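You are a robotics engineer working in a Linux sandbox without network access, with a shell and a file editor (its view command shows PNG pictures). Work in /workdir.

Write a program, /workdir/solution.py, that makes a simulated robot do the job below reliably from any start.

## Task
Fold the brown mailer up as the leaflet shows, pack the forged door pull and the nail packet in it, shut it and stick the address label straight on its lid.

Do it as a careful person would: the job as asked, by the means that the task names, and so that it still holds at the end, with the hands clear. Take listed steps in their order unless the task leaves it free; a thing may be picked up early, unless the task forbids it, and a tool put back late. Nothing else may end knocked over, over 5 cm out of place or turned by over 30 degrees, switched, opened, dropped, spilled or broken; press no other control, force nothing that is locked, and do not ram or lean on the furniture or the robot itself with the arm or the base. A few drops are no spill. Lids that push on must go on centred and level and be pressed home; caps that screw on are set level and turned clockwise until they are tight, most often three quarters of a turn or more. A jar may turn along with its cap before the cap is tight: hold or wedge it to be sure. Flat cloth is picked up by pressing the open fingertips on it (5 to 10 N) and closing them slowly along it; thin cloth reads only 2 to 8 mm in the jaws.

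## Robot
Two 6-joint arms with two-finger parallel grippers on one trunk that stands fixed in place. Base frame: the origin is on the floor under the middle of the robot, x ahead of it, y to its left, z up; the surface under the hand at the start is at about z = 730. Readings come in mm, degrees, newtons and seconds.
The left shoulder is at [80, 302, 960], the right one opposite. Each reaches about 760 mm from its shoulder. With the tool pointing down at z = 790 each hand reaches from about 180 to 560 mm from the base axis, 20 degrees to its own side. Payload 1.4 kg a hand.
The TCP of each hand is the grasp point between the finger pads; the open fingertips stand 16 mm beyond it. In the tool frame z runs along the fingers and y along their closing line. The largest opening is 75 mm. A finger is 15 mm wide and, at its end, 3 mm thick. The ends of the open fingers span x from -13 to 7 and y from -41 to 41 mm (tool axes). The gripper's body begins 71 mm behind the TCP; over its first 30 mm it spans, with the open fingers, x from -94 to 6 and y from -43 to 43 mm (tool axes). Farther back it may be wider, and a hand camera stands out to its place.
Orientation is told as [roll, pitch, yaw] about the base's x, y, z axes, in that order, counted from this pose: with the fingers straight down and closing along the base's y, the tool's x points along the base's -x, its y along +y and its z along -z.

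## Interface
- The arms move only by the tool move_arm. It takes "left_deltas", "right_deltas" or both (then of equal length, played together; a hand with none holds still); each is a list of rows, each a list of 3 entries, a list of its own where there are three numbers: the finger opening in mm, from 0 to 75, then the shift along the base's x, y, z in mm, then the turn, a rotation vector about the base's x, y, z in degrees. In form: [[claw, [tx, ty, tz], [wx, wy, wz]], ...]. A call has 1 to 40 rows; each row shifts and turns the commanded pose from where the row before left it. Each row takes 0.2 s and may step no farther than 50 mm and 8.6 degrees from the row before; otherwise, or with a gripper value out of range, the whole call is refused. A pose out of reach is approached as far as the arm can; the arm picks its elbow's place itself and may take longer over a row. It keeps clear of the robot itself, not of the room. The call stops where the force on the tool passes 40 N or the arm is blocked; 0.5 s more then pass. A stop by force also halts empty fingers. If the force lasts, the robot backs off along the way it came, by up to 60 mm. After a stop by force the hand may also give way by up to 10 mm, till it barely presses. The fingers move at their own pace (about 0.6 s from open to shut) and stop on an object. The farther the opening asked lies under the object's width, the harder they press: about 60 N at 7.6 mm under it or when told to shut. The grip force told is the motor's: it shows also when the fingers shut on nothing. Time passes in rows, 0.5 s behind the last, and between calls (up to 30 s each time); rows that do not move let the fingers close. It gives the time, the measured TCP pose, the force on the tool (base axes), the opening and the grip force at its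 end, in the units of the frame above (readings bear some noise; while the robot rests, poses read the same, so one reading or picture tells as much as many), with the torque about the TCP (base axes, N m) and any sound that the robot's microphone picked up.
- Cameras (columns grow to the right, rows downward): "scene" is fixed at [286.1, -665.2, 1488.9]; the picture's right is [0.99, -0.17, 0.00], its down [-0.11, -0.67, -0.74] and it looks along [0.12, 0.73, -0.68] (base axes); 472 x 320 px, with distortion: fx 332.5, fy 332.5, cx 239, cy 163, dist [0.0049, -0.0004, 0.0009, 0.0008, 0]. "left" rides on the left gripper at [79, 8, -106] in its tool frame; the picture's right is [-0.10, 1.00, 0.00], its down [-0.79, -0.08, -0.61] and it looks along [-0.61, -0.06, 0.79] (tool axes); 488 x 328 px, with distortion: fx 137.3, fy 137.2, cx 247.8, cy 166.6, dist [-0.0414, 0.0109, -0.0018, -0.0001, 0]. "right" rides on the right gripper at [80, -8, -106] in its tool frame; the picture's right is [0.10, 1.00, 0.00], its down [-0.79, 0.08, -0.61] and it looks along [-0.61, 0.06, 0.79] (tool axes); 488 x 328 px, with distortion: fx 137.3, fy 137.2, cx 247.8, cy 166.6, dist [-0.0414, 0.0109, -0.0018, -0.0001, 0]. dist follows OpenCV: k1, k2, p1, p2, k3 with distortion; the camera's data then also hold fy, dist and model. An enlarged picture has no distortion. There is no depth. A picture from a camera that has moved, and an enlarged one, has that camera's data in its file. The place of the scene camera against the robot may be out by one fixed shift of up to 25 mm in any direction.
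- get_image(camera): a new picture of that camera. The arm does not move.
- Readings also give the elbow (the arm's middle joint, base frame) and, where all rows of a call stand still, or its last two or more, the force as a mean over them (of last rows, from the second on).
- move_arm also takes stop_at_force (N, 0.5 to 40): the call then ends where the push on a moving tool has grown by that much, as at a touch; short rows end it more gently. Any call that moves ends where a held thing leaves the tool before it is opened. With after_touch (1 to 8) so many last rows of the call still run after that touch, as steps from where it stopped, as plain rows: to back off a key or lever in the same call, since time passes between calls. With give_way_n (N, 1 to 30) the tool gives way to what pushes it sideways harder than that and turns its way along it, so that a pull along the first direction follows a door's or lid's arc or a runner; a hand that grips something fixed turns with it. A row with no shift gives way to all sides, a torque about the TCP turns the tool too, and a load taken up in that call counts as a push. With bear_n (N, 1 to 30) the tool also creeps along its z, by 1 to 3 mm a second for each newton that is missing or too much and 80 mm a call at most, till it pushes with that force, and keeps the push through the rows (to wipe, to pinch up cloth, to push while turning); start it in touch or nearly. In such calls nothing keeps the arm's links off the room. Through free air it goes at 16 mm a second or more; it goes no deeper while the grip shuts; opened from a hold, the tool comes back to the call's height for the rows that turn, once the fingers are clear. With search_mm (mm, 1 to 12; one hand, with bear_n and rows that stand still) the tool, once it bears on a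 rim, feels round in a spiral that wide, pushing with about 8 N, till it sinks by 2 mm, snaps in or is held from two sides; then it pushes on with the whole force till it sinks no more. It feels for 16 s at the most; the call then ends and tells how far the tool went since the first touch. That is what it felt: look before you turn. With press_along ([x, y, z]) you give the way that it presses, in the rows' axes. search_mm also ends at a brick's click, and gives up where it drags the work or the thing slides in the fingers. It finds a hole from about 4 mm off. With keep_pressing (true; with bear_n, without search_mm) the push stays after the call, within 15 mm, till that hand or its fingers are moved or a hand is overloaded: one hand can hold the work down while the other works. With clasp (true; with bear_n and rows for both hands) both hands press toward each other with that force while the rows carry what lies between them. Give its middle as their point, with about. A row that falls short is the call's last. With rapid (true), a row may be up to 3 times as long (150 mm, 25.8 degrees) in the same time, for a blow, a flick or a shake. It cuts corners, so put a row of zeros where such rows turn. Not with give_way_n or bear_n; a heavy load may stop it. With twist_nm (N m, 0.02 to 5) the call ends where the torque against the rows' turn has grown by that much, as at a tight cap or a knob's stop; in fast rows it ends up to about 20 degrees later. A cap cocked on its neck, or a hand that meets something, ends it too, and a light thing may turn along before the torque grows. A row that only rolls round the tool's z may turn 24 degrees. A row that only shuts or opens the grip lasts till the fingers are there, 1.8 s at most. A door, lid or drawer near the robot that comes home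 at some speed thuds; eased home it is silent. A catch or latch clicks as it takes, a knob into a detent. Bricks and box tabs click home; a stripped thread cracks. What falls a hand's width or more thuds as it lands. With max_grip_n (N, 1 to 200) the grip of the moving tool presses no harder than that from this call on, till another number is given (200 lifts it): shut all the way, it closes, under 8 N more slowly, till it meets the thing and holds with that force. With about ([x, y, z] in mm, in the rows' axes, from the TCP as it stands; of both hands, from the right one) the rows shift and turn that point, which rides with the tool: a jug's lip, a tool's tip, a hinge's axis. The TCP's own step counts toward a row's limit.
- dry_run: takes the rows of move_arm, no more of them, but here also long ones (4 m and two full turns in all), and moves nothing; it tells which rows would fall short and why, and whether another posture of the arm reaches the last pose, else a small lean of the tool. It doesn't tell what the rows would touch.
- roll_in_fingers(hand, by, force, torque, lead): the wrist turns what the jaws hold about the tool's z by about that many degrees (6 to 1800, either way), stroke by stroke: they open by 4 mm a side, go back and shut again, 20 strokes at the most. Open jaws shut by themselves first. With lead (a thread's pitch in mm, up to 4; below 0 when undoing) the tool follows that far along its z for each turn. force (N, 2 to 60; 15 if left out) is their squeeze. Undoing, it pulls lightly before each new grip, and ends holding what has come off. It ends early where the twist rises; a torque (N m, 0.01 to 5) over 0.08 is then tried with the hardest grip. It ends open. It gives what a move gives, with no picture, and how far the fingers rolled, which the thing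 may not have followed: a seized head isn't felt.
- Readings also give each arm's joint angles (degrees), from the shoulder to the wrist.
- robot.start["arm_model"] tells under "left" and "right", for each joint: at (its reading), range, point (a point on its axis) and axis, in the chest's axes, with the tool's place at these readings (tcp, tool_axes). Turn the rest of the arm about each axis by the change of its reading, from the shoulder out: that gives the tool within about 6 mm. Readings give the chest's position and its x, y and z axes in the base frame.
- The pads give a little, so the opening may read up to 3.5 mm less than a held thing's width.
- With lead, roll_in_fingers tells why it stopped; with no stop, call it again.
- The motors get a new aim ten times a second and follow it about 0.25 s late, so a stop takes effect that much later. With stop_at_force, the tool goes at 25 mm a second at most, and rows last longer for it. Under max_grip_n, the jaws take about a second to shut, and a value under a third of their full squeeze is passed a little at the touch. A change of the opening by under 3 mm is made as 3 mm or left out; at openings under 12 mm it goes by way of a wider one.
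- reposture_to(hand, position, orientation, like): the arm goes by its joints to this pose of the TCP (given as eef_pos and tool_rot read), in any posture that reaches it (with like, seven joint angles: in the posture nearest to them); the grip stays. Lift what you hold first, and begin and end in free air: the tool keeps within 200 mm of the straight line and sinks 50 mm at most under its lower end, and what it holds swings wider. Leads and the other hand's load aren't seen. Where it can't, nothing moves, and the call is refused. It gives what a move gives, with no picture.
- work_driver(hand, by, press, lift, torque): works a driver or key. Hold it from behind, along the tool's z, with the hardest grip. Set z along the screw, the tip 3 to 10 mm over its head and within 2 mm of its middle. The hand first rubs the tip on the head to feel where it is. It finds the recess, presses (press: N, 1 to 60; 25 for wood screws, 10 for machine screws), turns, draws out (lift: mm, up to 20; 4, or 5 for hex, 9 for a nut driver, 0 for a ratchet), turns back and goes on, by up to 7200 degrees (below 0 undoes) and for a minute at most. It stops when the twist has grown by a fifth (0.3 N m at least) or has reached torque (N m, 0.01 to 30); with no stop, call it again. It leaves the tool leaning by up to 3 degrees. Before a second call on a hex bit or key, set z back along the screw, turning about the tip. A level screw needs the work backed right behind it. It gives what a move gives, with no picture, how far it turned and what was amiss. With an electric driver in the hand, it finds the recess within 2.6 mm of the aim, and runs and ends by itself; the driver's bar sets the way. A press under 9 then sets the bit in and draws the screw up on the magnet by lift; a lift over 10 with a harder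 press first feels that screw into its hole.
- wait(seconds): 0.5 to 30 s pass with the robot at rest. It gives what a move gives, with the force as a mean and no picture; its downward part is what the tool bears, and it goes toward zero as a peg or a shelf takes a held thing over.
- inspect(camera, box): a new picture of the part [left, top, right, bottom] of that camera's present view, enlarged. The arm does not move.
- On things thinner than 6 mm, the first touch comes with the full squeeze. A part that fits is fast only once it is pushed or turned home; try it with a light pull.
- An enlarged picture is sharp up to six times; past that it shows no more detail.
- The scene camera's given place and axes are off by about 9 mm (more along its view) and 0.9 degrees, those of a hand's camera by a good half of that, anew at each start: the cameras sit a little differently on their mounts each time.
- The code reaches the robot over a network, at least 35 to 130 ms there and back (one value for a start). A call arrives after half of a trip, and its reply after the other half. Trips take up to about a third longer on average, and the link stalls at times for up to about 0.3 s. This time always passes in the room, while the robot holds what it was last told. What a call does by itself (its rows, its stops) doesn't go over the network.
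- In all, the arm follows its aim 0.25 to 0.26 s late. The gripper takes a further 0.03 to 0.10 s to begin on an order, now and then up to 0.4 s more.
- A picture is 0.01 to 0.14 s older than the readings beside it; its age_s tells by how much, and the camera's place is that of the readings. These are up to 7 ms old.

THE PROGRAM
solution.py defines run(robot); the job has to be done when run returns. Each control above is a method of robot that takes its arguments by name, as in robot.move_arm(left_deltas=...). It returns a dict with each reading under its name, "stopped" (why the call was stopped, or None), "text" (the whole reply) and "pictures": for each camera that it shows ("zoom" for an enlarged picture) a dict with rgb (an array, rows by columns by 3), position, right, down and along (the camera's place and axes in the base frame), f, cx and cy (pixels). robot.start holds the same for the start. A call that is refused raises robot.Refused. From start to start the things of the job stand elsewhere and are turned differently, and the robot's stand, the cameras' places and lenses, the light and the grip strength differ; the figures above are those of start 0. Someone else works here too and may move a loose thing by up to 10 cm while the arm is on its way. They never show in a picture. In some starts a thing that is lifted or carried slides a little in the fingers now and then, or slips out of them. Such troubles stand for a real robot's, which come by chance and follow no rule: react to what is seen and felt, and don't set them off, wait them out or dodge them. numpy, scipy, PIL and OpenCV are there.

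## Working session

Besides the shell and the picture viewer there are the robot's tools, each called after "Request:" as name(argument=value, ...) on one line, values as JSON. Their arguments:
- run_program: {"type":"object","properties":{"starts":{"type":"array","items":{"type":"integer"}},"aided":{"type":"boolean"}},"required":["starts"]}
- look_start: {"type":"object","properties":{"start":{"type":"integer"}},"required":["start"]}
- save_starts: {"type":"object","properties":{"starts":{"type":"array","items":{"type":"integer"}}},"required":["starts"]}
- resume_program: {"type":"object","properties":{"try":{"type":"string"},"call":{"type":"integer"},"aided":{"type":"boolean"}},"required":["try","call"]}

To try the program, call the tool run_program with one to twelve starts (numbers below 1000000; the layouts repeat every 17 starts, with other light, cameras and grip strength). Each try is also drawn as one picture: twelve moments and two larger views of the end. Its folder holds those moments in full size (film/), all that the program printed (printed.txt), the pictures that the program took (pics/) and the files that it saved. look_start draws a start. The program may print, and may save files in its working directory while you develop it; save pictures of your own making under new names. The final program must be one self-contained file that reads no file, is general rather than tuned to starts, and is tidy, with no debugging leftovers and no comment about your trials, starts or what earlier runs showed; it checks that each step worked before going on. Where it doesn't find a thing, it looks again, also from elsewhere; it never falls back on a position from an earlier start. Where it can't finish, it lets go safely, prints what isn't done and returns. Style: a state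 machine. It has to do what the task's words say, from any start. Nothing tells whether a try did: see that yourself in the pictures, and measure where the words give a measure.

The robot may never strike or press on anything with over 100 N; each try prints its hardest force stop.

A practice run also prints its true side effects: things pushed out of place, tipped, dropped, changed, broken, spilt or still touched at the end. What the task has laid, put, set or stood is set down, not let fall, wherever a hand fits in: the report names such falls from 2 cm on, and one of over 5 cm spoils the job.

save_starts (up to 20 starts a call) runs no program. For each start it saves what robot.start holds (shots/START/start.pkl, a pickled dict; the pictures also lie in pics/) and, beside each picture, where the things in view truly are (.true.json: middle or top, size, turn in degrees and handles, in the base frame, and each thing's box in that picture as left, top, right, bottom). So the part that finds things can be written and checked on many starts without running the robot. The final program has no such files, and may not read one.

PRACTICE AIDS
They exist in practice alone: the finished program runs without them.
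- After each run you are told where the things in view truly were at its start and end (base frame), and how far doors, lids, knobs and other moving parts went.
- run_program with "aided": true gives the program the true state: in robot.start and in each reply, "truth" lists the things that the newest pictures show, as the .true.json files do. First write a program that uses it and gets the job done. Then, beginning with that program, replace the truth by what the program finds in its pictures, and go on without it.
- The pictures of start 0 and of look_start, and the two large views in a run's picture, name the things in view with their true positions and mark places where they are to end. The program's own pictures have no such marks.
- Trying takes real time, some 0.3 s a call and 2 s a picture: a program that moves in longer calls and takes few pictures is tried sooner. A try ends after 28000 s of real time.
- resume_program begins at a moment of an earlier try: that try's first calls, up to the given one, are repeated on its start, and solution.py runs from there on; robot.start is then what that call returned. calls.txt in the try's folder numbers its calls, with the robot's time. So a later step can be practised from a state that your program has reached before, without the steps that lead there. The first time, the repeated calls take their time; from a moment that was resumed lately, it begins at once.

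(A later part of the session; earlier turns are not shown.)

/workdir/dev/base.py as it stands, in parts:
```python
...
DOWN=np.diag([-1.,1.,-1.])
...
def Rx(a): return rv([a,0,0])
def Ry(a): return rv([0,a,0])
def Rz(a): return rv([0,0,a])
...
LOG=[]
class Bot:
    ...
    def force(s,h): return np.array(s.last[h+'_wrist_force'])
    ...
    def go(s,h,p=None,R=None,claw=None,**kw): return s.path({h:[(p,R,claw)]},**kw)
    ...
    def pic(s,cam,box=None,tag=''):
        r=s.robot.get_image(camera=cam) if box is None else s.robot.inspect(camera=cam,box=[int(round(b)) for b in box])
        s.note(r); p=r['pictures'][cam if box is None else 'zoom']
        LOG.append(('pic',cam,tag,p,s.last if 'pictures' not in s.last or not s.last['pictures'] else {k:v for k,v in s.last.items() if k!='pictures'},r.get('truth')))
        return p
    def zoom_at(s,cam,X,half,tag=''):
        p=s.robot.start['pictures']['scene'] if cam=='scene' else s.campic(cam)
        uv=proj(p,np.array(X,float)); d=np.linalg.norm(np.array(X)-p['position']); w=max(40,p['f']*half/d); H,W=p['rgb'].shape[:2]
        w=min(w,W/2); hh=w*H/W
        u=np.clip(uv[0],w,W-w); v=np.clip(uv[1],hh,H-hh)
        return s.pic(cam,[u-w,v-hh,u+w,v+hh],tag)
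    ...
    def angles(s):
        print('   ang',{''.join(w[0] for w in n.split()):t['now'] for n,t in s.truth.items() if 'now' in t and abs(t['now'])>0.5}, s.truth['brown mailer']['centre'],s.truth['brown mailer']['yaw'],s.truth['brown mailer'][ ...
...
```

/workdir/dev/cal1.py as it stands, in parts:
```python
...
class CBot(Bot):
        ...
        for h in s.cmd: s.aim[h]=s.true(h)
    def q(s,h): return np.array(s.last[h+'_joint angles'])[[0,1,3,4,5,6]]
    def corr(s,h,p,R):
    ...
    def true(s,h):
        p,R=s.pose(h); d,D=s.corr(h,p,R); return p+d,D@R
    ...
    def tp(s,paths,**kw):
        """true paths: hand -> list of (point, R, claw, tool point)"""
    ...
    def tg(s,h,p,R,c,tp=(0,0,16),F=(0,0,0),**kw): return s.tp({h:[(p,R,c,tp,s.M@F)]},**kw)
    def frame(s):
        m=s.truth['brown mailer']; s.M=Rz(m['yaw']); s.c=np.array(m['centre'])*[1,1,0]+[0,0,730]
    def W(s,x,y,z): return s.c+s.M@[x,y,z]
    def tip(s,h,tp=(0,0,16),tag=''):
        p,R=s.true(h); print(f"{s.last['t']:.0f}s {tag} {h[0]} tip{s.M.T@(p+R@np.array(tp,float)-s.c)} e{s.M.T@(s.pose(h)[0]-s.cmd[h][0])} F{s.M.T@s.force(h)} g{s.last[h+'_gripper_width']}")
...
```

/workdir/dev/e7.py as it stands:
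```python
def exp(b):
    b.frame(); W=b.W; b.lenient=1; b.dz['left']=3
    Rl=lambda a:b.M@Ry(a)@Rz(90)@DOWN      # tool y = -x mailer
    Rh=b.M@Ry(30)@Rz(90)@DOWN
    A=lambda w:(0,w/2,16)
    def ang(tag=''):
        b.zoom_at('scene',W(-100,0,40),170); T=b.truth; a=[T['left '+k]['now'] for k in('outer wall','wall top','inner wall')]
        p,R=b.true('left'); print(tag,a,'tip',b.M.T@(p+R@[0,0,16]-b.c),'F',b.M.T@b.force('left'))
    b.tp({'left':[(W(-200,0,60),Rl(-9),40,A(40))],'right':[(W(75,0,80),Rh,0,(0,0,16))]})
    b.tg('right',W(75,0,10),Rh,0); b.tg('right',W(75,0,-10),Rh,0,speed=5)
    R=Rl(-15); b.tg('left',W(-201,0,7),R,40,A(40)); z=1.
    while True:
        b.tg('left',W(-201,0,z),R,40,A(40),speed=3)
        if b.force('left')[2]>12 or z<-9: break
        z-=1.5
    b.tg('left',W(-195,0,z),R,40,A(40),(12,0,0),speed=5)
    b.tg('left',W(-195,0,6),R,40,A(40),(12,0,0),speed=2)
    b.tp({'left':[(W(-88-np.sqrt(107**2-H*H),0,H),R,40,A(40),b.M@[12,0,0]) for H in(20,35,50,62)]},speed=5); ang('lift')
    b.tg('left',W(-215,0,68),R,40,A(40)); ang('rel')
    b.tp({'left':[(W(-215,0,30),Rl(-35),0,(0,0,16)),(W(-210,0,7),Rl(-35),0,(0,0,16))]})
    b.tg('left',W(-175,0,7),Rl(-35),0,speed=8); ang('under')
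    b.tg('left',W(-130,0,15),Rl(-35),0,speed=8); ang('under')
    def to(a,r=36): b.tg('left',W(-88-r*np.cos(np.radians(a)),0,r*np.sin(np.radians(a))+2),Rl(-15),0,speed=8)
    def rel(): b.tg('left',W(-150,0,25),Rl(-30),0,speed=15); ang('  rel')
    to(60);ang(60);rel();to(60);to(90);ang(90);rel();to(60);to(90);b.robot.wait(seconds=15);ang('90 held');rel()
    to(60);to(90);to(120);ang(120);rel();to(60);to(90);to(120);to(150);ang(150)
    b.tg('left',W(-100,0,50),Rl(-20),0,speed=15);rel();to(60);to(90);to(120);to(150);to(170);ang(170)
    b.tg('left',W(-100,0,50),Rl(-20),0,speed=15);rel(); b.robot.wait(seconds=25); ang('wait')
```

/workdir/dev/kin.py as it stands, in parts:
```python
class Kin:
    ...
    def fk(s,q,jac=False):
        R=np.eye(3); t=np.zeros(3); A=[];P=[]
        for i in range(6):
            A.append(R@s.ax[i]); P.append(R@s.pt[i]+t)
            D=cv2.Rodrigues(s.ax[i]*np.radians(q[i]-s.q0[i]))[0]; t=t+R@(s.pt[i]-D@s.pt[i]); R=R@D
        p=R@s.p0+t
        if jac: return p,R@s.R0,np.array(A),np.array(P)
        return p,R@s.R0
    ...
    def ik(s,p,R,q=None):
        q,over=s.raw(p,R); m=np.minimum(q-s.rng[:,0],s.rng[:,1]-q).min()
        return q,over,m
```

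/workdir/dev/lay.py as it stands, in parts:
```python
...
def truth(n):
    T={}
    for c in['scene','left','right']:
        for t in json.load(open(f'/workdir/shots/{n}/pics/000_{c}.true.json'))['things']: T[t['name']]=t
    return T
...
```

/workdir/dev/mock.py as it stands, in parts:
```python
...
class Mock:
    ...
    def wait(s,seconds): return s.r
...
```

```bash
cd /workdir; python3 - <<'E'
s=open('dev/e7.py').read()
s=s.replace("b.tg('right',W(75,0,-10),Rh,0,speed=5)","b.tg('right',W(75,0,1),Rh,0,speed=4); b.tg('right',W(75,0,0),Rh,0,F=(0,0,-18),speed=4); b.tip('right'); ang(); b.angles(); b.frame()")
s=s.replace('Rl(-35)','Rl(-27)').replace("ang('rel')\n","ang('rel')\n    if b.truth['left wall top']['now']<3: return\n")
open('dev/e7.py','w').write(s)
E
./mk e7 9
```

```text
mock ok 17 moves 23 s
```

Request:
run_program(starts=[9], aided=true)

```text
start 9: the program ran to its end; ended at 106 s after 65 calls; force stops 0; side effects: pc box is still touched; pc box left inner is still touched; picture: runs/020_start9/film.png
truly, at the start (base frame, mm): brown mailer middle [415.0, 78.0, 731.0], turned -111.0 degrees; forged door pull middle [519.0, 365.0, 744.0], turned 118.0 degrees; brown mailer inside top [419.0, 77.0, 733.0], turned -111.0 degrees; nail packet middle [407.0, 354.0, 739.0], turned 157.0 degrees; address label middle [586.0, -218.0, 805.0], turned -87.0 degrees; brown mailer left front ear middle [381.0, 207.0, 731.0], turned to -0.0 degrees (shut 90.0, open 0.0); brown mailer right front ear middle [303.0, 5.0, 731.0], turned to -0.0 degrees (shut 90.0, open 0.0); brown mailer left inner wall middle [477.0, 238.0, 731.0], turned to 0.0 degrees (shut 90.0, open 0.0); brown mailer right inner wall middle [353.0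, -82.0, 731.0], turned to 0.0 degrees (shut 90.0, open 0.0); brown mailer left wall top middle [466.0, 211.0, 731.0], turned to 0.0 degrees (shut 90.0, open 0.0); brown mailer right wall top middle [363.0, -55.0, 731.0], turned to 0.0 degrees (shut 90.0, open 0.0); brown mailer left outer wall middle [456.0, 184.0, 731.0], turned to -0.0 degrees (shut 90.0, open 0.0); brown mailer right outer wall middle [374.0, -28.0, 731.0], turned to -0.0 degrees (shut 90.0, open 0.0); brown mailer front wall middle [341.0, 107.0, 731.0], turned to 0.0 degrees (shut 90.0, open 0.0); brown mailer right back ear middle [449.0, -51.0, 731.0], turned to 0.0 degrees (shut 90.0, open 0.0); brown mailer left back ear middle [527.0, 151.0, 731.0], turned to 0.0 degrees (shut 90.0, open 0.0)
truly, at the end (base frame, mm): brown mailer middle [417.0, 80.0, 731.0], turned -113.0 degrees; forged door pull middle [519.0, 365.0, 744.0], turned 118.0 degrees; brown mailer inside top [421.0, 79.0, 733.0], turned -113.0 degrees; nail packet middle [407.0, 354.0, 739.0], turned 157.0 degrees; address label middle [586.0, -218.0, 805.0], turned -87.0 degrees; brown mailer left inner wall middle [479.0, 227.0, 756.0], turned to 23.3 degrees (shut 90.0, open 0.0); brown mailer right outer wall middle [373.0, -25.0, 732.0], turned to 0.1 degrees (shut 90.0, open 0.0); brown mailer left wall top middle [472.0, 212.0, 733.0], turned to 31.7 degrees (shut 90.0, open 0.0); brown mailer left outer wall middle [461.0, 186.0, 731.0], turned to -0.0 degrees (shut 90.0, open 0.0); brown mailer right wall top middle [362.0, -51.0, 732.0], turned to -0.0 degrees (shut 90.0, open 0.0); brown mailer right back ear middle [447.0, -50.0, 732.0], turned to 0.1 degrees (shut 90.0, open 0.0); brown mailer right front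 ear middle [303.0, 11.0, 732.0], turned to 0.0 degrees (shut 90.0, open 0.0); brown mailer right inner wall middle [351.0, -78.0, 732.0], turned to -0.0 degrees (shut 90.0, open 0.0); brown mailer left front ear middle [387.0, 211.0, 732.0], turned to -0.0 degrees (shut 90.0, open 0.0); brown mailer left back ear middle [531.0, 150.0, 732.0], turned to -0.0 degrees (shut 90.0, open 0.0); brown mailer front wall middle [344.0, 111.0, 732.0], turned to 0.0 degrees (shut 90.0, open 0.0)
truly, parts that move: brown mailer left front ear turns from 90 (shut) to 0 (open) degrees: -0 at the start, -0 to -0 on the way, -0 at the end; brown mailer right front ear turns from 90 (shut) to 0 (open) degrees: -0 at the start, -0 to -0 on the way, 0 at the end; brown mailer left inner wall turns from 90 (shut) to 0 (open) degrees: 0 at the start, -2.8 to 69 on the way, 23.3 at the end; brown mailer right inner wall turns from 90 (shut) to 0 (open) degrees: 0 at the start, 0 to 0 on the way, -0 at the end; brown mailer left wall top turns from 90 (shut) to 0 (open) degrees: 0 at the start, 0 to 84.3 on the way, 31.7 at the end; brown mailer right wall top turns from 90 (shut) to 0 (open) degrees: 0 at the start, 0 to 0 on the way, -0 at the end; brown mailer left outer wall turns from 90 (shut) to 0 (open) degrees: -0 at the start, -0.1 to 6.9 on the way, -0 at the end; brown mailer right outer wall turns from 90 (shut) to 0 (open) degrees: -0 at the start, -0 to 0.1 on the way, 0.1 at the end
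7s  r tip[77.8 -2.5 -1.3] e[-19.9   2.7  20.6] F[ 7.5 -0.  24.5] g0.0
 [-0.0, -0.0, -0.0] tip [-183.4    0.2   64.2] F [ 2.3 -4.7  0.5]
   ang {} [415.0, 79.0, 731.0] -111.0 0
lift [-0.0, 12.6, -1.5] tip [-132.2   -0.3   68.7] F [-2.5  5.7 -2.4]
rel [-0.0, 12.6, -1.5] tip [-193.9    4.8   74.3] F [ 3.6 -8.5  1. ]
under [-0.0, 8.9, -2.1] tip [-192.7   -3.5    1. ] F [-11.2   7.3  -2.1]
under [-0.0, 9.2, -2.8] tip [-187.6    1.4    0.5] F [-21.7   4.1   0.2]
60 [0.2, 47.8, 65.7] tip [-140.8    3.7   34.6] F [-2.6 -0.5  9.9]
  rel [1.7, 29.0, 40.4] tip [-155.     3.4   25.4] F [ 3.  -7.4  1.6]
90 [6.0, 80.3, 69.0] tip [-93.2  -0.5  35.7] F [-2.9  7.2 -1.7]
  rel [-0.0, 39.3, 36.3] tip [-153.4    3.4   25.8] F [ 3.6 -7.4  1.8]
90 held [0.5, 48.5, 36.3] tip [-93.7  -1.4  35.1] F [-2.8  7.9 -0.9]
  rel [-0.0, 31.0, 22.3] tip [-154.1    3.1   24.4] F [ 4.2 -7.2  1.8]
120 [-0.0, 38.3, 27.2] tip [-71.1  -2.7  30.3] F [-1.6  8.2 -2.8]
  rel [-0.0, 31.4, 22.7] tip [-152.5    1.1   23.7] F [ 4.5 -8.4  1.8]
150 [-0.0, 38.3, 27.2] tip [-56.8  -1.7  22.2] F [-0.2 -0.4  2.4]
  rel [-0.0, 30.7, 22.6] tip [-153.5    2.4   23.3] F [ 4.6 -6.6  2.5]
170 [-0.0, 38.3, 27.2] tip [-52.5  -2.1  10.2] F [-1.1 -0.2  2.8]
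  rel [-0.0, 31.6, 23.0] tip [-153.3    0.5   24.3] F [ 3.5 -8.5  1.6]
wait [-0.0, 31.7, 23.3] tip [-153.3    0.5   24.3] F [ 3.5 -8.5  1.6]
```

```bash
cd /workdir; cat > dev/e7.py <<'E'
def exp(b):
    b.frame(); W=b.W; b.lenient=1; b.dz['left']=3
    Rl=lambda a:b.M@Ry(a)@Rz(90)@DOWN      # tool y = -x mailer
    Rh=b.M@Ry(30)@Rz(90)@DOWN
    A=lambda w:(0,w/2,16)
    def ang(tag=''):
        b.zoom_at('scene',W(-100,0,40),170); T=b.truth; a=[T['left '+k]['now'] for k in('outer wall','wall top','inner wall')]
        p,R=b.true('left'); print(tag,a,'tip',b.M.T@(p+R@[0,0,16]-b.c),'F',b.M.T@b.force('left'),b.last['left_gripper_width']); return np.array(a)
    def edge(a,l=49): c=np.radians(np.cumsum(a)); return -88.2-np.cos(c)@[51.2,6.6,l],np.sin(c)@[51.2,6.6,l]
    b.tp({'left':[(W(-200,0,60),Rl(-9),40,A(40))],'right':[(W(75,0,80),Rh,0,(0,0,16))]})
    b.tg('right',W(75,0,10),Rh,0); b.tg('right',W(75,0,1),Rh,0,speed=4); b.tg('right',W(75,0,0),Rh,0,F=(0,0,-15),speed=4); ang(); b.frame()
    R=Rl(-15); b.tg('left',W(-201,0,7),R,40,A(40)); z=1.
    while True:
        b.tg('left',W(-201,0,z),R,40,A(40),speed=3)
        if b.force('left')[2]>12 or z<-9: break
        z-=1.5
    b.tg('left',W(-195,0,z),R,40,A(40),(10,0,0),speed=5)
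    b.tg('left',W(-195,0,6),R,40,A(40),(10,0,0),speed=2)
    for H in(14,26,38,46):
        b.tg('left',W(-195+H*H/80,0,H),R,40,A(40),(9,0,0),speed=4); a=ang(H)
    b.tg('left',W(-215,0,50),R,40,A(40)); a=ang('rel')
    if edge(a)[1]<9: return
    # sweep it over
    R=Rl(-25); b.tp({'left':[(W(-210,0,30),R,50,A(50)),(W(-205,0,4),R,50,A(50))]})
    b.tp({'left':[(W(*p),R,50,A(50)) for p in((-180,0,4),(-165,0,14),(-150,0,20))]},speed=5); ang('in')
    b.tg('left',W(-138,0,24),Rl(-10),50,A(50),speed=5); ang('in')
    b.tg('left',W(-145,0,24),Rl(-10),0,speed=15); b.tg('left',W(-145,0,24),Rl(-10),0); b.go('left'); ang('grip')
    # grip point 27 mm up the inner wall; carry the outer wall round
    def to(a,l):
        r=np.radians; x=-88.2-51.2*np.cos(r(a))+6.6*np.sin(r((a+l+90)/2-90))+22*np.sin(r(l)); z=51.2*np.sin(r(a))+6.6*np.cos(r((a+l+90)/2-90))+22*np.cos(r(l))+2
        return (W(x,0,z),Rl(l),0,(0,0,16))
    b.tp({'left':[to(a,-10) for a in(15,30,45,60,75,90)]},speed=8); ang('90')
    b.go('left',claw=75); b.go('left'); b.tg('left',W(-130,0,75),Rl(-15),75); ang(' rel')
    b.tg('left',W(-130,0,140),Rl(-15),75); a=ang(' rel')
    def side(a,r=36): return (W(-88-r*np.cos(np.radians(a)),0,r*np.sin(np.radians(a))+2),Rl(-20),0,(0,0,16))
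    b.tp({'left':[(W(-200,0,140),Rl(-20),0,(0,0,16)),(W(-195,0,10),Rl(-25),0,(0,0,16)),(W(-150,0,10),Rl(-25),0,(0,0,16))]})
    def back(): b.tp({'left':[side(100,42),side(70,42),(W(-160,0,20),Rl(-25),0,(0,0,16))]},speed=15); ang(' rel')
    b.tp({'left':[side(a) for a in(60,90)]},speed=8); ang(90); b.robot.wait(seconds=20); b.tg('left',W(-160,0,20),Rl(-25),0); ang(' rel after 20s')
    b.tp({'left':[side(a) for a in(60,90,120)]},speed=8); ang(120); back()
    b.tp({'left':[side(a) for a in(60,90,120,145)]},speed=8); ang(145); back()
    b.tp({'left':[side(a) for a in(60,90,120,145,165)]},speed=8); ang(165); back(); b.robot.wait(seconds=25); ang('wait')
E
./mk e7 9
```

```text
mock ok 20 moves 24 s
```

Request:
run_program(starts=[9], aided=true)

```text
start 9: the program ran to its end; ended at 112 s after 63 calls; force stops 0; side effects: pc box is still touched; picture: runs/021_start9/film.png
truly, at the start (base frame, mm): brown mailer middle [415.0, 78.0, 731.0], turned -111.0 degrees; forged door pull middle [519.0, 365.0, 744.0], turned 118.0 degrees; brown mailer inside top [419.0, 77.0, 733.0], turned -111.0 degrees; nail packet middle [407.0, 354.0, 739.0], turned 157.0 degrees; address label middle [586.0, -218.0, 805.0], turned -87.0 degrees; brown mailer left front ear middle [381.0, 207.0, 731.0], turned to -0.0 degrees (shut 90.0, open 0.0); brown mailer right front ear middle [303.0, 5.0, 731.0], turned to -0.0 degrees (shut 90.0, open 0.0); brown mailer left inner wall middle [477.0, 238.0, 731.0], turned to 0.0 degrees (shut 90.0, open 0.0); brown mailer right inner wall middle [353.0, -82.0, 731.0], turned to 0.0 degrees (shut 90.0, open 0.0); brown mailer left wall top middle [466.0, 211.0, 731.0], turned to 0.0 degrees (shut 90.0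, open 0.0); brown mailer right wall top middle [363.0, -55.0, 731.0], turned to 0.0 degrees (shut 90.0, open 0.0); brown mailer left outer wall middle [456.0, 184.0, 731.0], turned to -0.0 degrees (shut 90.0, open 0.0); brown mailer right outer wall middle [374.0, -28.0, 731.0], turned to -0.0 degrees (shut 90.0, open 0.0); brown mailer front wall middle [341.0, 107.0, 731.0], turned to 0.0 degrees (shut 90.0, open 0.0); brown mailer right back ear middle [449.0, -51.0, 731.0], turned to 0.0 degrees (shut 90.0, open 0.0); brown mailer left back ear middle [527.0, 151.0, 731.0], turned to 0.0 degrees (shut 90.0, open 0.0)
truly, at the end (base frame, mm): brown mailer middle [417.0, 82.0, 731.0], turned -112.0 degrees; forged door pull middle [519.0, 365.0, 744.0], turned 118.0 degrees; brown mailer inside top [420.0, 81.0, 733.0], turned -112.0 degrees; nail packet middle [407.0, 354.0, 739.0], turned 157.0 degrees; address label middle [586.0, -218.0, 805.0], turned -87.0 degrees; brown mailer right outer wall middle [374.0, -24.0, 732.0], turned to 0.7 degrees (shut 90.0, open 0.0); brown mailer right wall top middle [363.0, -51.0, 732.0], turned to -0.0 degrees (shut 90.0, open 0.0); brown mailer left wall top middle [454.0, 176.0, 784.0], turned to 8.9 degrees (shut 90.0, open 0.0); brown mailer left outer wall middle [452.0, 170.0, 756.0], turned to 75.7 degrees (shut 90.0, open 0.0); brown mailer right front ear middle [304.0, 10.0, 732.0], turned to 0.7 degrees (shut 90.0, open 0.0); brown mailer right back ear middle [449.0, -48.0, 732.0], turned to 0.7 degrees (shut 90.0, open 0.0); brown mailer left inner wall middle [450.0, 165.0, 809.0], turned to 35.5 degrees (shut 90.0, open 0.0); brown mailer right inner wall middle [353.0, -77.0, 732.0], turned to -0.0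 degrees (shut 90.0, open 0.0); brown mailer left front ear middle [384.0, 212.0, 732.0], turned to 0.0 degrees (shut 90.0, open 0.0); brown mailer left back ear middle [529.0, 154.0, 732.0], turned to 0.0 degrees (shut 90.0, open 0.0); brown mailer front wall middle [343.0, 111.0, 732.0], turned to 0.0 degrees (shut 90.0, open 0.0)
truly, parts that move: brown mailer left front ear turns from 90 (shut) to 0 (open) degrees: -0 at the start, -0 to -0 on the way, 0 at the end; brown mailer right front ear turns from 90 (shut) to 0 (open) degrees: -0 at the start, -0 to 0.7 on the way, 0.7 at the end; brown mailer left inner wall turns from 90 (shut) to 0 (open) degrees: 0 at the start, 0 to 70.7 on the way, 35.5 at the end; brown mailer right inner wall turns from 90 (shut) to 0 (open) degrees: 0 at the start, 0 to 0 on the way, -0 at the end; brown mailer left wall top turns from 90 (shut) to 0 (open) degrees: 0 at the start, 0 to 23.9 on the way, 8.9 at the end; brown mailer right wall top turns from 90 (shut) to 0 (open) degrees: 0 at the start, 0 to 0 on the way, -0 at the end; brown mailer left outer wall turns from 90 (shut) to 0 (open) degrees: -0 at the start, -0.2 to 141.7 on the way, 75.7 at the end; brown mailer right outer wall turns from 90 (shut) to 0 (open) degrees: -0 at the start, -0 to 0.9 on the way, 0.7 at the end
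 [-0.0, -0.0, -0.0] tip [-183.3    0.2   64.2] F [ 2.4 -4.8  0.5] 40.0
14 [2.8, 2.4, 2.0] tip [-171.9    0.7   15.3] F [-8.8  7.  -2.8] 40.6
26 [3.1, 8.7, 8.4] tip [-168.6    0.6   26.8] F [-9.   1.7 -2.1] 40.6
38 [-0.0, 22.7, 18.6] tip [-159.8    0.3   40.4] F [-8.2  6.1 -0.3] 40.6
46 [-0.0, 23.9, 34.9] tip [-148.9    0.4   49.9] F [-6.3  7.3  3.1] 40.3
rel [0.4, 6.3, 11.9] tip [-193.3    2.6   57. ] F [ 2.8 -8.9  0.9] 40.0
in [-0.1, 13.3, 27.2] tip [-150.5   -2.7   25.4] F [-12.3   5.2   3.9] 50.5
in [-0.2, 16.0, 49.6] tip [-137.7   -2.5   30.6] F [-9.2  4.8  9.7] 50.5
grip [-0.1, 11.1, 70.6] tip [-149.6   -2.5   28.6] F [-0.6 -5.1  6.6] 2.0
90 [68.4, 5.7, 10.6] tip [-109.6   -1.2   82.1] F [-5.4  0.9  6.1] 2.0
 rel [30.5, 9.0, 36.1] tip [-132.4    2.1   74.4] F [ 3.2 -8.5  0.3] 74.8
 rel [30.5, 9.0, 36.1] tip [-131.3    3.2  133.8] F [ 0.   1.9 -2.1] 74.8
  IK! left [488.6 270.8 885. ] [ -0.9  60.1  38.4  89.3  71.5 -23.2] 0
90 [87.4, 9.1, 35.6] tip [-92.2  -1.9  35.3] F [-4.8  7.6 -2.3] 0.0
 rel after 20s [50.8, 9.0, 35.6] tip [-161.2    3.3   20. ] F [ 1.9 -7.4  2.6] 0.0
120 [120.0, 9.0, 35.5] tip [-75.1  -0.9  30.4] F [-3.9  6.  -1.8] 0.0
 rel [58.7, 8.9, 35.5] tip [-160.9    1.7   19.1] F [ 3.2 -7.3  1.4] 0.0
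145 [139.8, 8.9, 35.5] tip [-63.8  -1.1  24. ] F [-3.7  3.8  5.2] 0.0
 rel [70.4, 8.9, 35.5] tip [-161.     3.1   19.8] F [ 3.1 -7.5  1.6] 0.0
165 [141.7, 8.9, 35.5] tip [-61.7  -2.3  21.1] F [-8.6  2.3 18. ] 0.0
 rel [75.8, 8.9, 35.5] tip [-161.2   -0.5   21.1] F [ 3.1 -8.8  1.7] 0.0
wait [75.7, 8.9, 35.5] tip [-161.2   -0.5   21.1] F [ 3.1 -8.8  1.7] 0.0
```

```bash
cd /workdir; tail -14 runs/021_start9/calls.txt | cut -c1-150
```

```text
50 70.9 s move_arm
51 70.9 s inspect
52 73.1 s move_arm
53 73.4 s inspect
54 77.2 s move_arm
55 77.2 s inspect
56 79.8 s move_arm
57 79.8 s inspect
58 84.0 s move_arm
59 84.1 s inspect
60 86.7 s move_arm
61 86.7 s inspect
62 112.3 s wait
63 112.3 s inspect
```

```bash
cd /workdir; python3 - <<'E'
s=open('dev/cal1.py').read()
s=s.replace("    def q(s,h):","""    def resume(s,run):
        L=[e for e in pickle.load(open(f'/workdir/runs/{run}/log.pkl','rb')) if e[0]=='move' and e[2]['t']<=s.last['t']+.05]; s.cmd=dict(L[-1][1]); LOG.extend(L)
        s.pic('scene')
    def q(s,h):""")
open('dev/cal1.py','w').write(s)
E
cat > dev/e8.py <<'E'
def exp(b):
    b.resume('021_start9'); b.frame(); W=b.W; b.lenient=1; b.dz['left']=3; b.claw={'left':0,'right':0}
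    Rl=lambda a:b.M@Ry(a)@Rz(90)@DOWN
    def ang(tag=''):
        b.zoom_at('scene',W(-100,0,40),170); T=b.truth; a=[T['left '+k]['now'] for k in('outer wall','wall top','inner wall')]
        print(tag,a,'F',b.M.T@b.force('left'),time.time()%1000//1); return np.array(a)
    def side(a,r=36): return (W(-88-r*np.cos(np.radians(a)),0,r*np.sin(np.radians(a))+2),Rl(-20),0,(0,0,16))
    def back(): b.tp({'left':[side(100,42),side(70,42),(W(-160,0,20),Rl(-25),0,(0,0,16))]},speed=15); ang(' rel')
    ang()
    for T in(0,0,0,5,10,20,30,30):
        b.tp({'left':[side(a) for a in(60,90,120,150)]},speed=15)
        if T: b.robot.wait(seconds=T)
        ang(T); back()
    b.robot.wait(seconds=30); ang('wait')
E
cat dev/base.py dev/kin.py dev/cal1.py dev/e8.py > solution.py
```

```text
(no output)
```

Request:
resume_program(try="021_start9", call=52, aided=true)

```text
start 9: the program crashed; ended at 73 s after 1 calls; force stops 0; side effects: pc box is still touched; picture: runs/022_start9/film.png
truly, at the start (base frame, mm): brown mailer middle [415.0, 78.0, 731.0], turned -111.0 degrees; forged door pull middle [519.0, 365.0, 744.0], turned 118.0 degrees; brown mailer inside top [419.0, 77.0, 733.0], turned -111.0 degrees; nail packet middle [407.0, 354.0, 739.0], turned 157.0 degrees; address label middle [586.0, -218.0, 805.0], turned -87.0 degrees; brown mailer left front ear middle [381.0, 207.0, 731.0], turned to -0.0 degrees (shut 90.0, open 0.0); brown mailer right front ear middle [303.0, 5.0, 731.0], turned to -0.0 degrees (shut 90.0, open 0.0); brown mailer left inner wall middle [477.0, 238.0, 731.0], turned to 0.0 degrees (shut 90.0, open 0.0); brown mailer right inner wall middle [353.0, -82.0, 731.0], turned to 0.0 degrees (shut 90.0,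 open 0.0); brown mailer left wall top middle [466.0, 211.0, 731.0], turned to 0.0 degrees (shut 90.0, open 0.0); brown mailer right wall top middle [363.0, -55.0, 731.0], turned to 0.0 degrees (shut 90.0, open 0.0); brown mailer left outer wall middle [456.0, 184.0, 731.0], turned to -0.0 degrees (shut 90.0, open 0.0); brown mailer right outer wall middle [374.0, -28.0, 731.0], turned to -0.0 degrees (shut 90.0, open 0.0); brown mailer front wall middle [341.0, 107.0, 731.0], turned to 0.0 degrees (shut 90.0, open 0.0); brown mailer right back ear middle [449.0, -51.0, 731.0], turned to 0.0 degrees (shut 90.0, open 0.0); brown mailer left back ear middle [527.0, 151.0, 731.0], turned to 0.0 degrees (shut 90.0, open 0.0)
truly, at the end (base frame, mm): brown mailer middle [416.0, 81.0, 731.0], turned -112.0 degrees; forged door pull middle [519.0, 365.0, 744.0], turned 118.0 degrees; brown mailer inside top [420.0, 79.0, 733.0], turned -112.0 degrees; nail packet middle [407.0, 354.0, 739.0], turned 157.0 degrees; address label middle [586.0, -218.0, 805.0], turned -87.0 degrees; brown mailer right outer wall middle [374.0, -25.0, 732.0], turned to 0.8 degrees (shut 90.0, open 0.0); brown mailer left wall top middle [459.0, 189.0, 778.0], turned to 8.9 degrees (shut 90.0, open 0.0); brown mailer right wall top middle [363.0, -52.0, 732.0], turned to -0.0 degrees (shut 90.0, open 0.0); brown mailer left outer wall middle [454.0, 175.0, 753.0], turned to 58.7 degrees (shut 90.0, open 0.0); brown mailer left inner wall middle [458.0, 185.0, 806.0], turned to 35.5 degrees (shut 90.0, open 0.0); brown mailer right front ear middle [304.0, 9.0, 732.0], turned to 0.7 degrees (shut 90.0, open 0.0); brown mailer right back ear middle [449.0, -49.0, 732.0], turned to 0.7 degrees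 (shut 90.0, open 0.0); brown mailer right inner wall middle [353.0, -78.0, 733.0], turned to -0.0 degrees (shut 90.0, open 0.0); brown mailer left front ear middle [384.0, 211.0, 732.0], turned to -0.0 degrees (shut 90.0, open 0.0); brown mailer left back ear middle [529.0, 153.0, 732.0], turned to 0.0 degrees (shut 90.0, open 0.0); brown mailer front wall middle [343.0, 110.0, 732.0], turned to 0.1 degrees (shut 90.0, open 0.0)
truly, parts that move: brown mailer left front ear turns from 90 (shut) to 0 (open) degrees: -0 at the start, -0 to -0 on the way, -0 at the end; brown mailer right front ear turns from 90 (shut) to 0 (open) degrees: -0 at the start, -0 to 0.7 on the way, 0.7 at the end; brown mailer left inner wall turns from 90 (shut) to 0 (open) degrees: 0 at the start, 0 to 70.7 on the way, 35.5 at the end; brown mailer right inner wall turns from 90 (shut) to 0 (open) degrees: 0 at the start, 0 to 0 on the way, -0 at the end; brown mailer left wall top turns from 90 (shut) to 0 (open) degrees: 0 at the start, 0 to 23.9 on the way, 8.9 at the end; brown mailer right wall top turns from 90 (shut) to 0 (open) degrees: 0 at the start, 0 to 0 on the way, -0 at the end; brown mailer left outer wall turns from 90 (shut) to 0 (open) degrees: -0 at the start, -0.2 to 120 on the way, 58.7 at the end; brown mailer right outer wall turns from 90 (shut) to 0 (open) degrees: -0 at the start, -0 to 0.9 on the way, 0.8 at the end
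Traceback (most recent call last):
  File "solution.py", line 87, in run
    try: exp(b)
         ~~~^^^
  File "solution.py", line 179, in exp
    ang()
    ~~~^^
  File "solution.py", line 175, in ang
    b.zoom_at('scene',W(-100,0,40),170); T=b.truth; a=[T['left '+k]['now'] for k in('outer wall','wall top','inner wall')]
    ~~~~~~~~~^^^^^^^^^^^^^^^^^^^^^^^^^^
  File "solution.py", line 60, in zoom_at
    p=s.robot.start['pictures']['scene'] if cam=='scene' else s.campic(cam)
      ~~~~~~~~~~~~~~~~~~~~~~~~~^^^^^^^^^
KeyError: 'scene'
```

```bash
cd /workdir; sed -i "s/        s.pic('scene')/        s.robot.start['pictures']={'scene':s.pic('scene')}/" dev/cal1.py; cat dev/base.py dev/kin.py dev/cal1.py dev/e8.py > solution.py
```

```text
(no output)
```

Request:
resume_program(try="021_start9", call=52, aided=true)

```text
start 9: the program ran to its end; ended at 244 s after 41 calls; force stops 0; side effects: pc box is still touched; picture: runs/023_start9/film.png
truly, at the start (base frame, mm): brown mailer middle [415.0, 78.0, 731.0], turned -111.0 degrees; forged door pull middle [519.0, 365.0, 744.0], turned 118.0 degrees; brown mailer inside top [419.0, 77.0, 733.0], turned -111.0 degrees; nail packet middle [407.0, 354.0, 739.0], turned 157.0 degrees; address label middle [586.0, -218.0, 805.0], turned -87.0 degrees; brown mailer left front ear middle [381.0, 207.0, 731.0], turned to -0.0 degrees (shut 90.0, open 0.0); brown mailer right front ear middle [303.0, 5.0, 731.0], turned to -0.0 degrees (shut 90.0, open 0.0); brown mailer left inner wall middle [477.0, 238.0, 731.0], turned to 0.0 degrees (shut 90.0, open 0.0); brown mailer right inner wall middle [353.0, -82.0, 731.0], turned to 0.0 degrees (shut 90.0, open 0.0); brown mailer left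 wall top middle [466.0, 211.0, 731.0], turned to 0.0 degrees (shut 90.0, open 0.0); brown mailer right wall top middle [363.0, -55.0, 731.0], turned to 0.0 degrees (shut 90.0, open 0.0); brown mailer left outer wall middle [456.0, 184.0, 731.0], turned to -0.0 degrees (shut 90.0, open 0.0); brown mailer right outer wall middle [374.0, -28.0, 731.0], turned to -0.0 degrees (shut 90.0, open 0.0); brown mailer front wall middle [341.0, 107.0, 731.0], turned to 0.0 degrees (shut 90.0, open 0.0); brown mailer right back ear middle [449.0, -51.0, 731.0], turned to 0.0 degrees (shut 90.0, open 0.0); brown mailer left back ear middle [527.0, 151.0, 731.0], turned to 0.0 degrees (shut 90.0, open 0.0)
truly, at the end (base frame, mm): brown mailer middle [417.0, 83.0, 731.0], turned -112.0 degrees; forged door pull middle [519.0, 365.0, 744.0], turned 118.0 degrees; brown mailer inside top [420.0, 81.0, 733.0], turned -112.0 degrees; nail packet middle [407.0, 354.0, 739.0], turned 157.0 degrees; address label middle [586.0, -218.0, 805.0], turned -87.0 degrees; brown mailer right outer wall middle [374.0, -23.0, 732.0], turned to 0.6 degrees (shut 90.0, open 0.0); brown mailer right wall top middle [363.0, -50.0, 732.0], turned to -0.0 degrees (shut 90.0, open 0.0); brown mailer left outer wall middle [450.0, 167.0, 757.0], turned to 84.1 degrees (shut 90.0, open 0.0); brown mailer left wall top middle [451.0, 169.0, 786.0], turned to 8.7 degrees (shut 90.0, open 0.0); brown mailer right front ear middle [304.0, 11.0, 732.0], turned to 0.6 degrees (shut 90.0, open 0.0); brown mailer right back ear middle [449.0, -47.0, 732.0], turned to 0.6 degrees (shut 90.0, open 0.0); brown mailer right inner wall middle [353.0, -76.0, 732.0], turned to -0.0 degrees (shut 90.0, open 0.0); brown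 mailer left inner wall middle [446.0, 155.0, 809.0], turned to 35.3 degrees (shut 90.0, open 0.0); brown mailer left front ear middle [384.0, 212.0, 732.0], turned to 0.0 degrees (shut 90.0, open 0.0); brown mailer left back ear middle [530.0, 154.0, 732.0], turned to 0.0 degrees (shut 90.0, open 0.0); brown mailer front wall middle [343.0, 112.0, 732.0], turned to 0.0 degrees (shut 90.0, open 0.0)
truly, parts that move: brown mailer left front ear turns from 90 (shut) to 0 (open) degrees: -0 at the start, -0 to -0 on the way, 0 at the end; brown mailer right front ear turns from 90 (shut) to 0 (open) degrees: -0 at the start, -0 to 0.7 on the way, 0.6 at the end; brown mailer left inner wall turns from 90 (shut) to 0 (open) degrees: 0 at the start, 0 to 35.5 on the way, 35.3 at the end; brown mailer right inner wall turns from 90 (shut) to 0 (open) degrees: 0 at the start, 0 to 0 on the way, -0 at the end; brown mailer left wall top turns from 90 (shut) to 0 (open) degrees: 0 at the start, 0 to 8.9 on the way, 8.7 at the end; brown mailer right wall top turns from 90 (shut) to 0 (open) degrees: 0 at the start, 0 to 0 on the way, -0 at the end; brown mailer left outer wall turns from 90 (shut) to 0 (open) degrees: -0 at the start, -0 to 140.7 on the way, 84.1 at the end; brown mailer right outer wall turns from 90 (shut) to 0 (open) degrees: -0 at the start, -0 to 0.8 on the way, 0.6 at the end
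 [58.7, 8.9, 35.5] F [ 4.5 -7.6  2.1] 756.0
0 [140.3, 8.9, 35.5] F [-5.9  6.3  6. ] 759.0
 rel [71.0, 8.9, 35.5] F [ 3.4 -8.4  2.4] 762.0
0 [139.4, 8.9, 35.5] F [-4.2 -1.3  5.6] 765.0
 rel [74.4, 8.9, 35.5] F [ 3.5 -8.5  1. ] 768.0
0 [140.6, 8.9, 35.5] F [-6.7  5.9  7.8] 771.0
 rel [77.2, 8.9, 35.5] F [ 4.  -8.8  1.4] 774.0
5 [140.1, 8.9, 35.5] F [-4.5 -5.3  7.6] 781.0
 rel [82.8, 8.9, 35.4] F [ 3.4 -8.2  2.7] 784.0
10 [140.5, 8.8, 35.4] F [-5.4  3.3  7.8] 794.0
 rel [84.0, 8.8, 35.4] F [ 3.  -6.8  1.2] 798.0
20 [140.4, 8.8, 35.4] F [-5.7  4.2  6.2] 814.0
 rel [84.1, 8.8, 35.4] F [ 3.1 -9.   2.5] 817.0
30 [140.4, 8.8, 35.4] F [-5.3  3.5  7. ] 839.0
 rel [84.1, 8.8, 35.4] F [ 3.6 -9.7  1.2] 842.0
30 [140.5, 8.7, 35.4] F [-7.5  5.   7.5] 864.0
 rel [84.2, 8.7, 35.4] F [ 4.5 -8.7  2.6] 867.0
wait [84.1, 8.7, 35.3] F [ 4.5 -8.7  2.6] 887.0
```

```bash
cd /workdir
cat > dev/fr.py <<'E'
from collections import namedtuple
Goal=namedtuple('Goal','p R claw tip force')
class Frame:
    def __init__(s,o,yaw,cam=None,arm=None):
        s.o=np.array([o[0],o[1],730.]); s.yaw=yaw; s.M=Rz(yaw); s.cam=cam; s.dz=0
        if cam is None: s.cam=min((1,-1),key=lambda c:abs(arm.ik(s.o,Rz(yaw-90*c)@DOWN)[0][5]))
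    def sub(s,u,v,turn,cam=None,arm=None): return Frame(s.pt(u,v,0),s.yaw+turn,cam,arm)
    def pt(s,u,v,z): return s.o+s.M@[u,v,z]
    def at(s,u,v,z,lean=0,claw=0,finger=0,force=(0,0,0),tilt=0,spin=0):
        return Goal(s.pt(u,v,z+s.dz),s.M@Ry(lean)@Rx(-tilt)@Rz(spin-90*s.cam)@DOWN,claw,(1,s.cam*finger*claw/2,16),s.M@np.array(force,float))
class XB(CBot):
    def mv(s,h,*g,**k): return s.tp({h:list(g)},**k)
    def box(s,cam='scene'):
        if cam=='scene': s.zoom_at('scene',np.array(s.truth['brown mailer']['centre'])+[0,0,50],230)
        else: s.pic(cam)
        s.frame(); m=s.truth['brown mailer']; return Frame(m['centre'],m['yaw'],1)
    def say(s,tag,h=None,f=None,keys=None,cam='scene'):
        s.box(cam); o=''
        if h: p,R=s.true(h); o=f"{h[0]} tip{f.M.T@(p+R@[1,0,16]-f.o)} F{f.M.T@s.force(h)} g{s.last[h+'_gripper_width']}"
        m=s.truth['brown mailer']
        print(f"{s.last['t']:.0f} {tag}",o,' '.join(f"{''.join(w[0] for w in n.split())}{t['now']:.0f}" for n,t in s.truth.items() if 'now' in t and abs(t['now'])>2),[int(c) for c in m['centre']],int(m['yaw']),m['tilt'] or '')
    def press(s,goals,target=12):
        """goals: hand -> function of dz; returns the dz at which each presses"""
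        dz={h:2. for h in goals}
        for k in range(8):
            s.tp({h:[g(dz[h])] for h,g in goals.items()},speed=3); todo=[h for h in goals if s.force(h)[2]<target]
            if not todo: break
            for h in todo: dz[h]-=np.clip((target+2-s.force(h)[2])/4.5,1,2.5)
        return dz
CBot=XB
def polar(r,a): return -r*np.cos(np.radians(a)),r*np.sin(np.radians(a))
def drag(b,to,yaw,pl,pr):
    B=b.box(); P={'left':pl,'right':pr}; Rh={'left':Rx(-8)@Rz(-20)@DOWN,'right':Rx(8)@Rz(20)@DOWN}
    def g(h,t,z,F=np.zeros(3)):
        f=Frame(B.o[:2]+t*(np.array(to)-B.o[:2]),B.yaw+t*(yaw-B.yaw),1); return Goal(f.pt(*P[h],z),Rh[h],0,(1,0,16),F)
    b.tp({h:[g(h,0,70),g(h,0,12)] for h in P})
    dz=b.press({h:(lambda z,h=h:g(h,0,z)) for h in P},9); n=int(max(np.linalg.norm(g(h,1,0).p-g(h,0,0).p) for h in P)/35)+1
    for k in range(1,n+1):
        b.tp({h:[g(h,k/n,dz[h],4*(lambda d:d/np.linalg.norm(d))(g(h,k/n,0).p-g(h,(k-1)/n,0).p))] for h in P},speed=12)
        for h in P: dz[h]+=np.clip((b.force(h)[2]-11)/6,-1.5,1.5)
    b.tp({h:[g(h,1,8),g(h,1,70)] for h in P}); b.say('drag')
def lift_edge(b,h,f,L,top,lean=-14,push=10,v=0,R=None):
    """f: origin on the hinge, u inward; the edge lies at u=-L"""
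    R=R or L
    b.mv(h,f.at(-L-6,v,35,lean,36,-1),f.at(-L-6,v,9,lean,36,-1))
    dz=b.press({h:lambda z:f.at(-L-6,v,z-1,lean,36,-1)},13)[h]-1
    p,Rt=b.true(h); f.dz=(p+Rt@f.at(0,0,0,lean,36,-1).tip)[2]-730+1.2
    b.mv(h,f.at(-L,v,dz-f.dz,lean,36,-1,(push,0,0)),speed=5)
    b.mv(h,f.at(-L,v,6,lean,36,-1,(push,0,0)),speed=2)
    A=np.linspace(12,top,4); b.mv(h,*[f.at(R-L+polar(R,a)[0],v,polar(R,a)[1],lean,36,-1,(push*np.cos(np.radians(a))**.5,0,0)) for a in A],speed=4)
    b.say('lifted',h,f)
    b.mv(h,f.at(-L-16,v,polar(R,top)[1]+2,lean,36,-1),speed=15)
E
cat > dev/e9.py <<'E'
def exp(b):
    b.dz['left']=1; F,K='left','right'
    drag(b,(420,110),-160,(-130,-20),(70,150))
    B=b.box(); fk=B.sub(0,54,-90,arm=b.K[K])
    b.tp({K:[fk.at(12,-25,70,-38),fk.at(12,-25,8,-38)],F:[B.sub(0,-54,90,arm=b.K[F]).at(-57,25,70,-14,36,-1)]})
    b.mv(K,fk.at(12,-25,3,-38),fk.at(12,-25,2,-38,force=(0,0,-15)),speed=5); b.say('hold',K,fk)
    B=b.box(); ff=B.sub(0,-54,90,arm=b.K[F]); V=25
    lift_edge(b,F,ff,51,52,v=V); b.say('rel',F,ff)
    if b.truth['front wall']['now']<10: return
    b.mv(F,ff.at(-64,V,20,-30,36,-1),ff.at(-60,V,5,-30,36,-1),speed=12)
    b.mv(F,ff.at(-42,V,5,-30,36,-1),*[ff.at(polar(38,a)[0],V,polar(38,a)[1],-30,36,-1) for a in(25,45)],speed=5); b.say('45',F,ff)
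E
sed -i 's#dev/cal1.py dev/\$1.py#dev/cal1.py dev/fr.py dev/$1.py#' mk; cat mk; ./mk e9 9
```

```text
#!/bin/bash
cd /workdir; cat dev/base.py dev/kin.py dev/cal1.py dev/fr.py dev/$1.py > solution.py; python3 dev/mock.py ${2:-9}
mock ok 29 moves 38 sMOCK reach 15 right (np.float64(-16.00533795827714), array([ 36.4,  85.3,  13.9, 104. ,  58. , -35.4]))
MOCK reach 16 right (np.float64(-10.231601058459248), array([ 36.4,  91.1,  13.8,  98.2,  58. , -35.4]))
```

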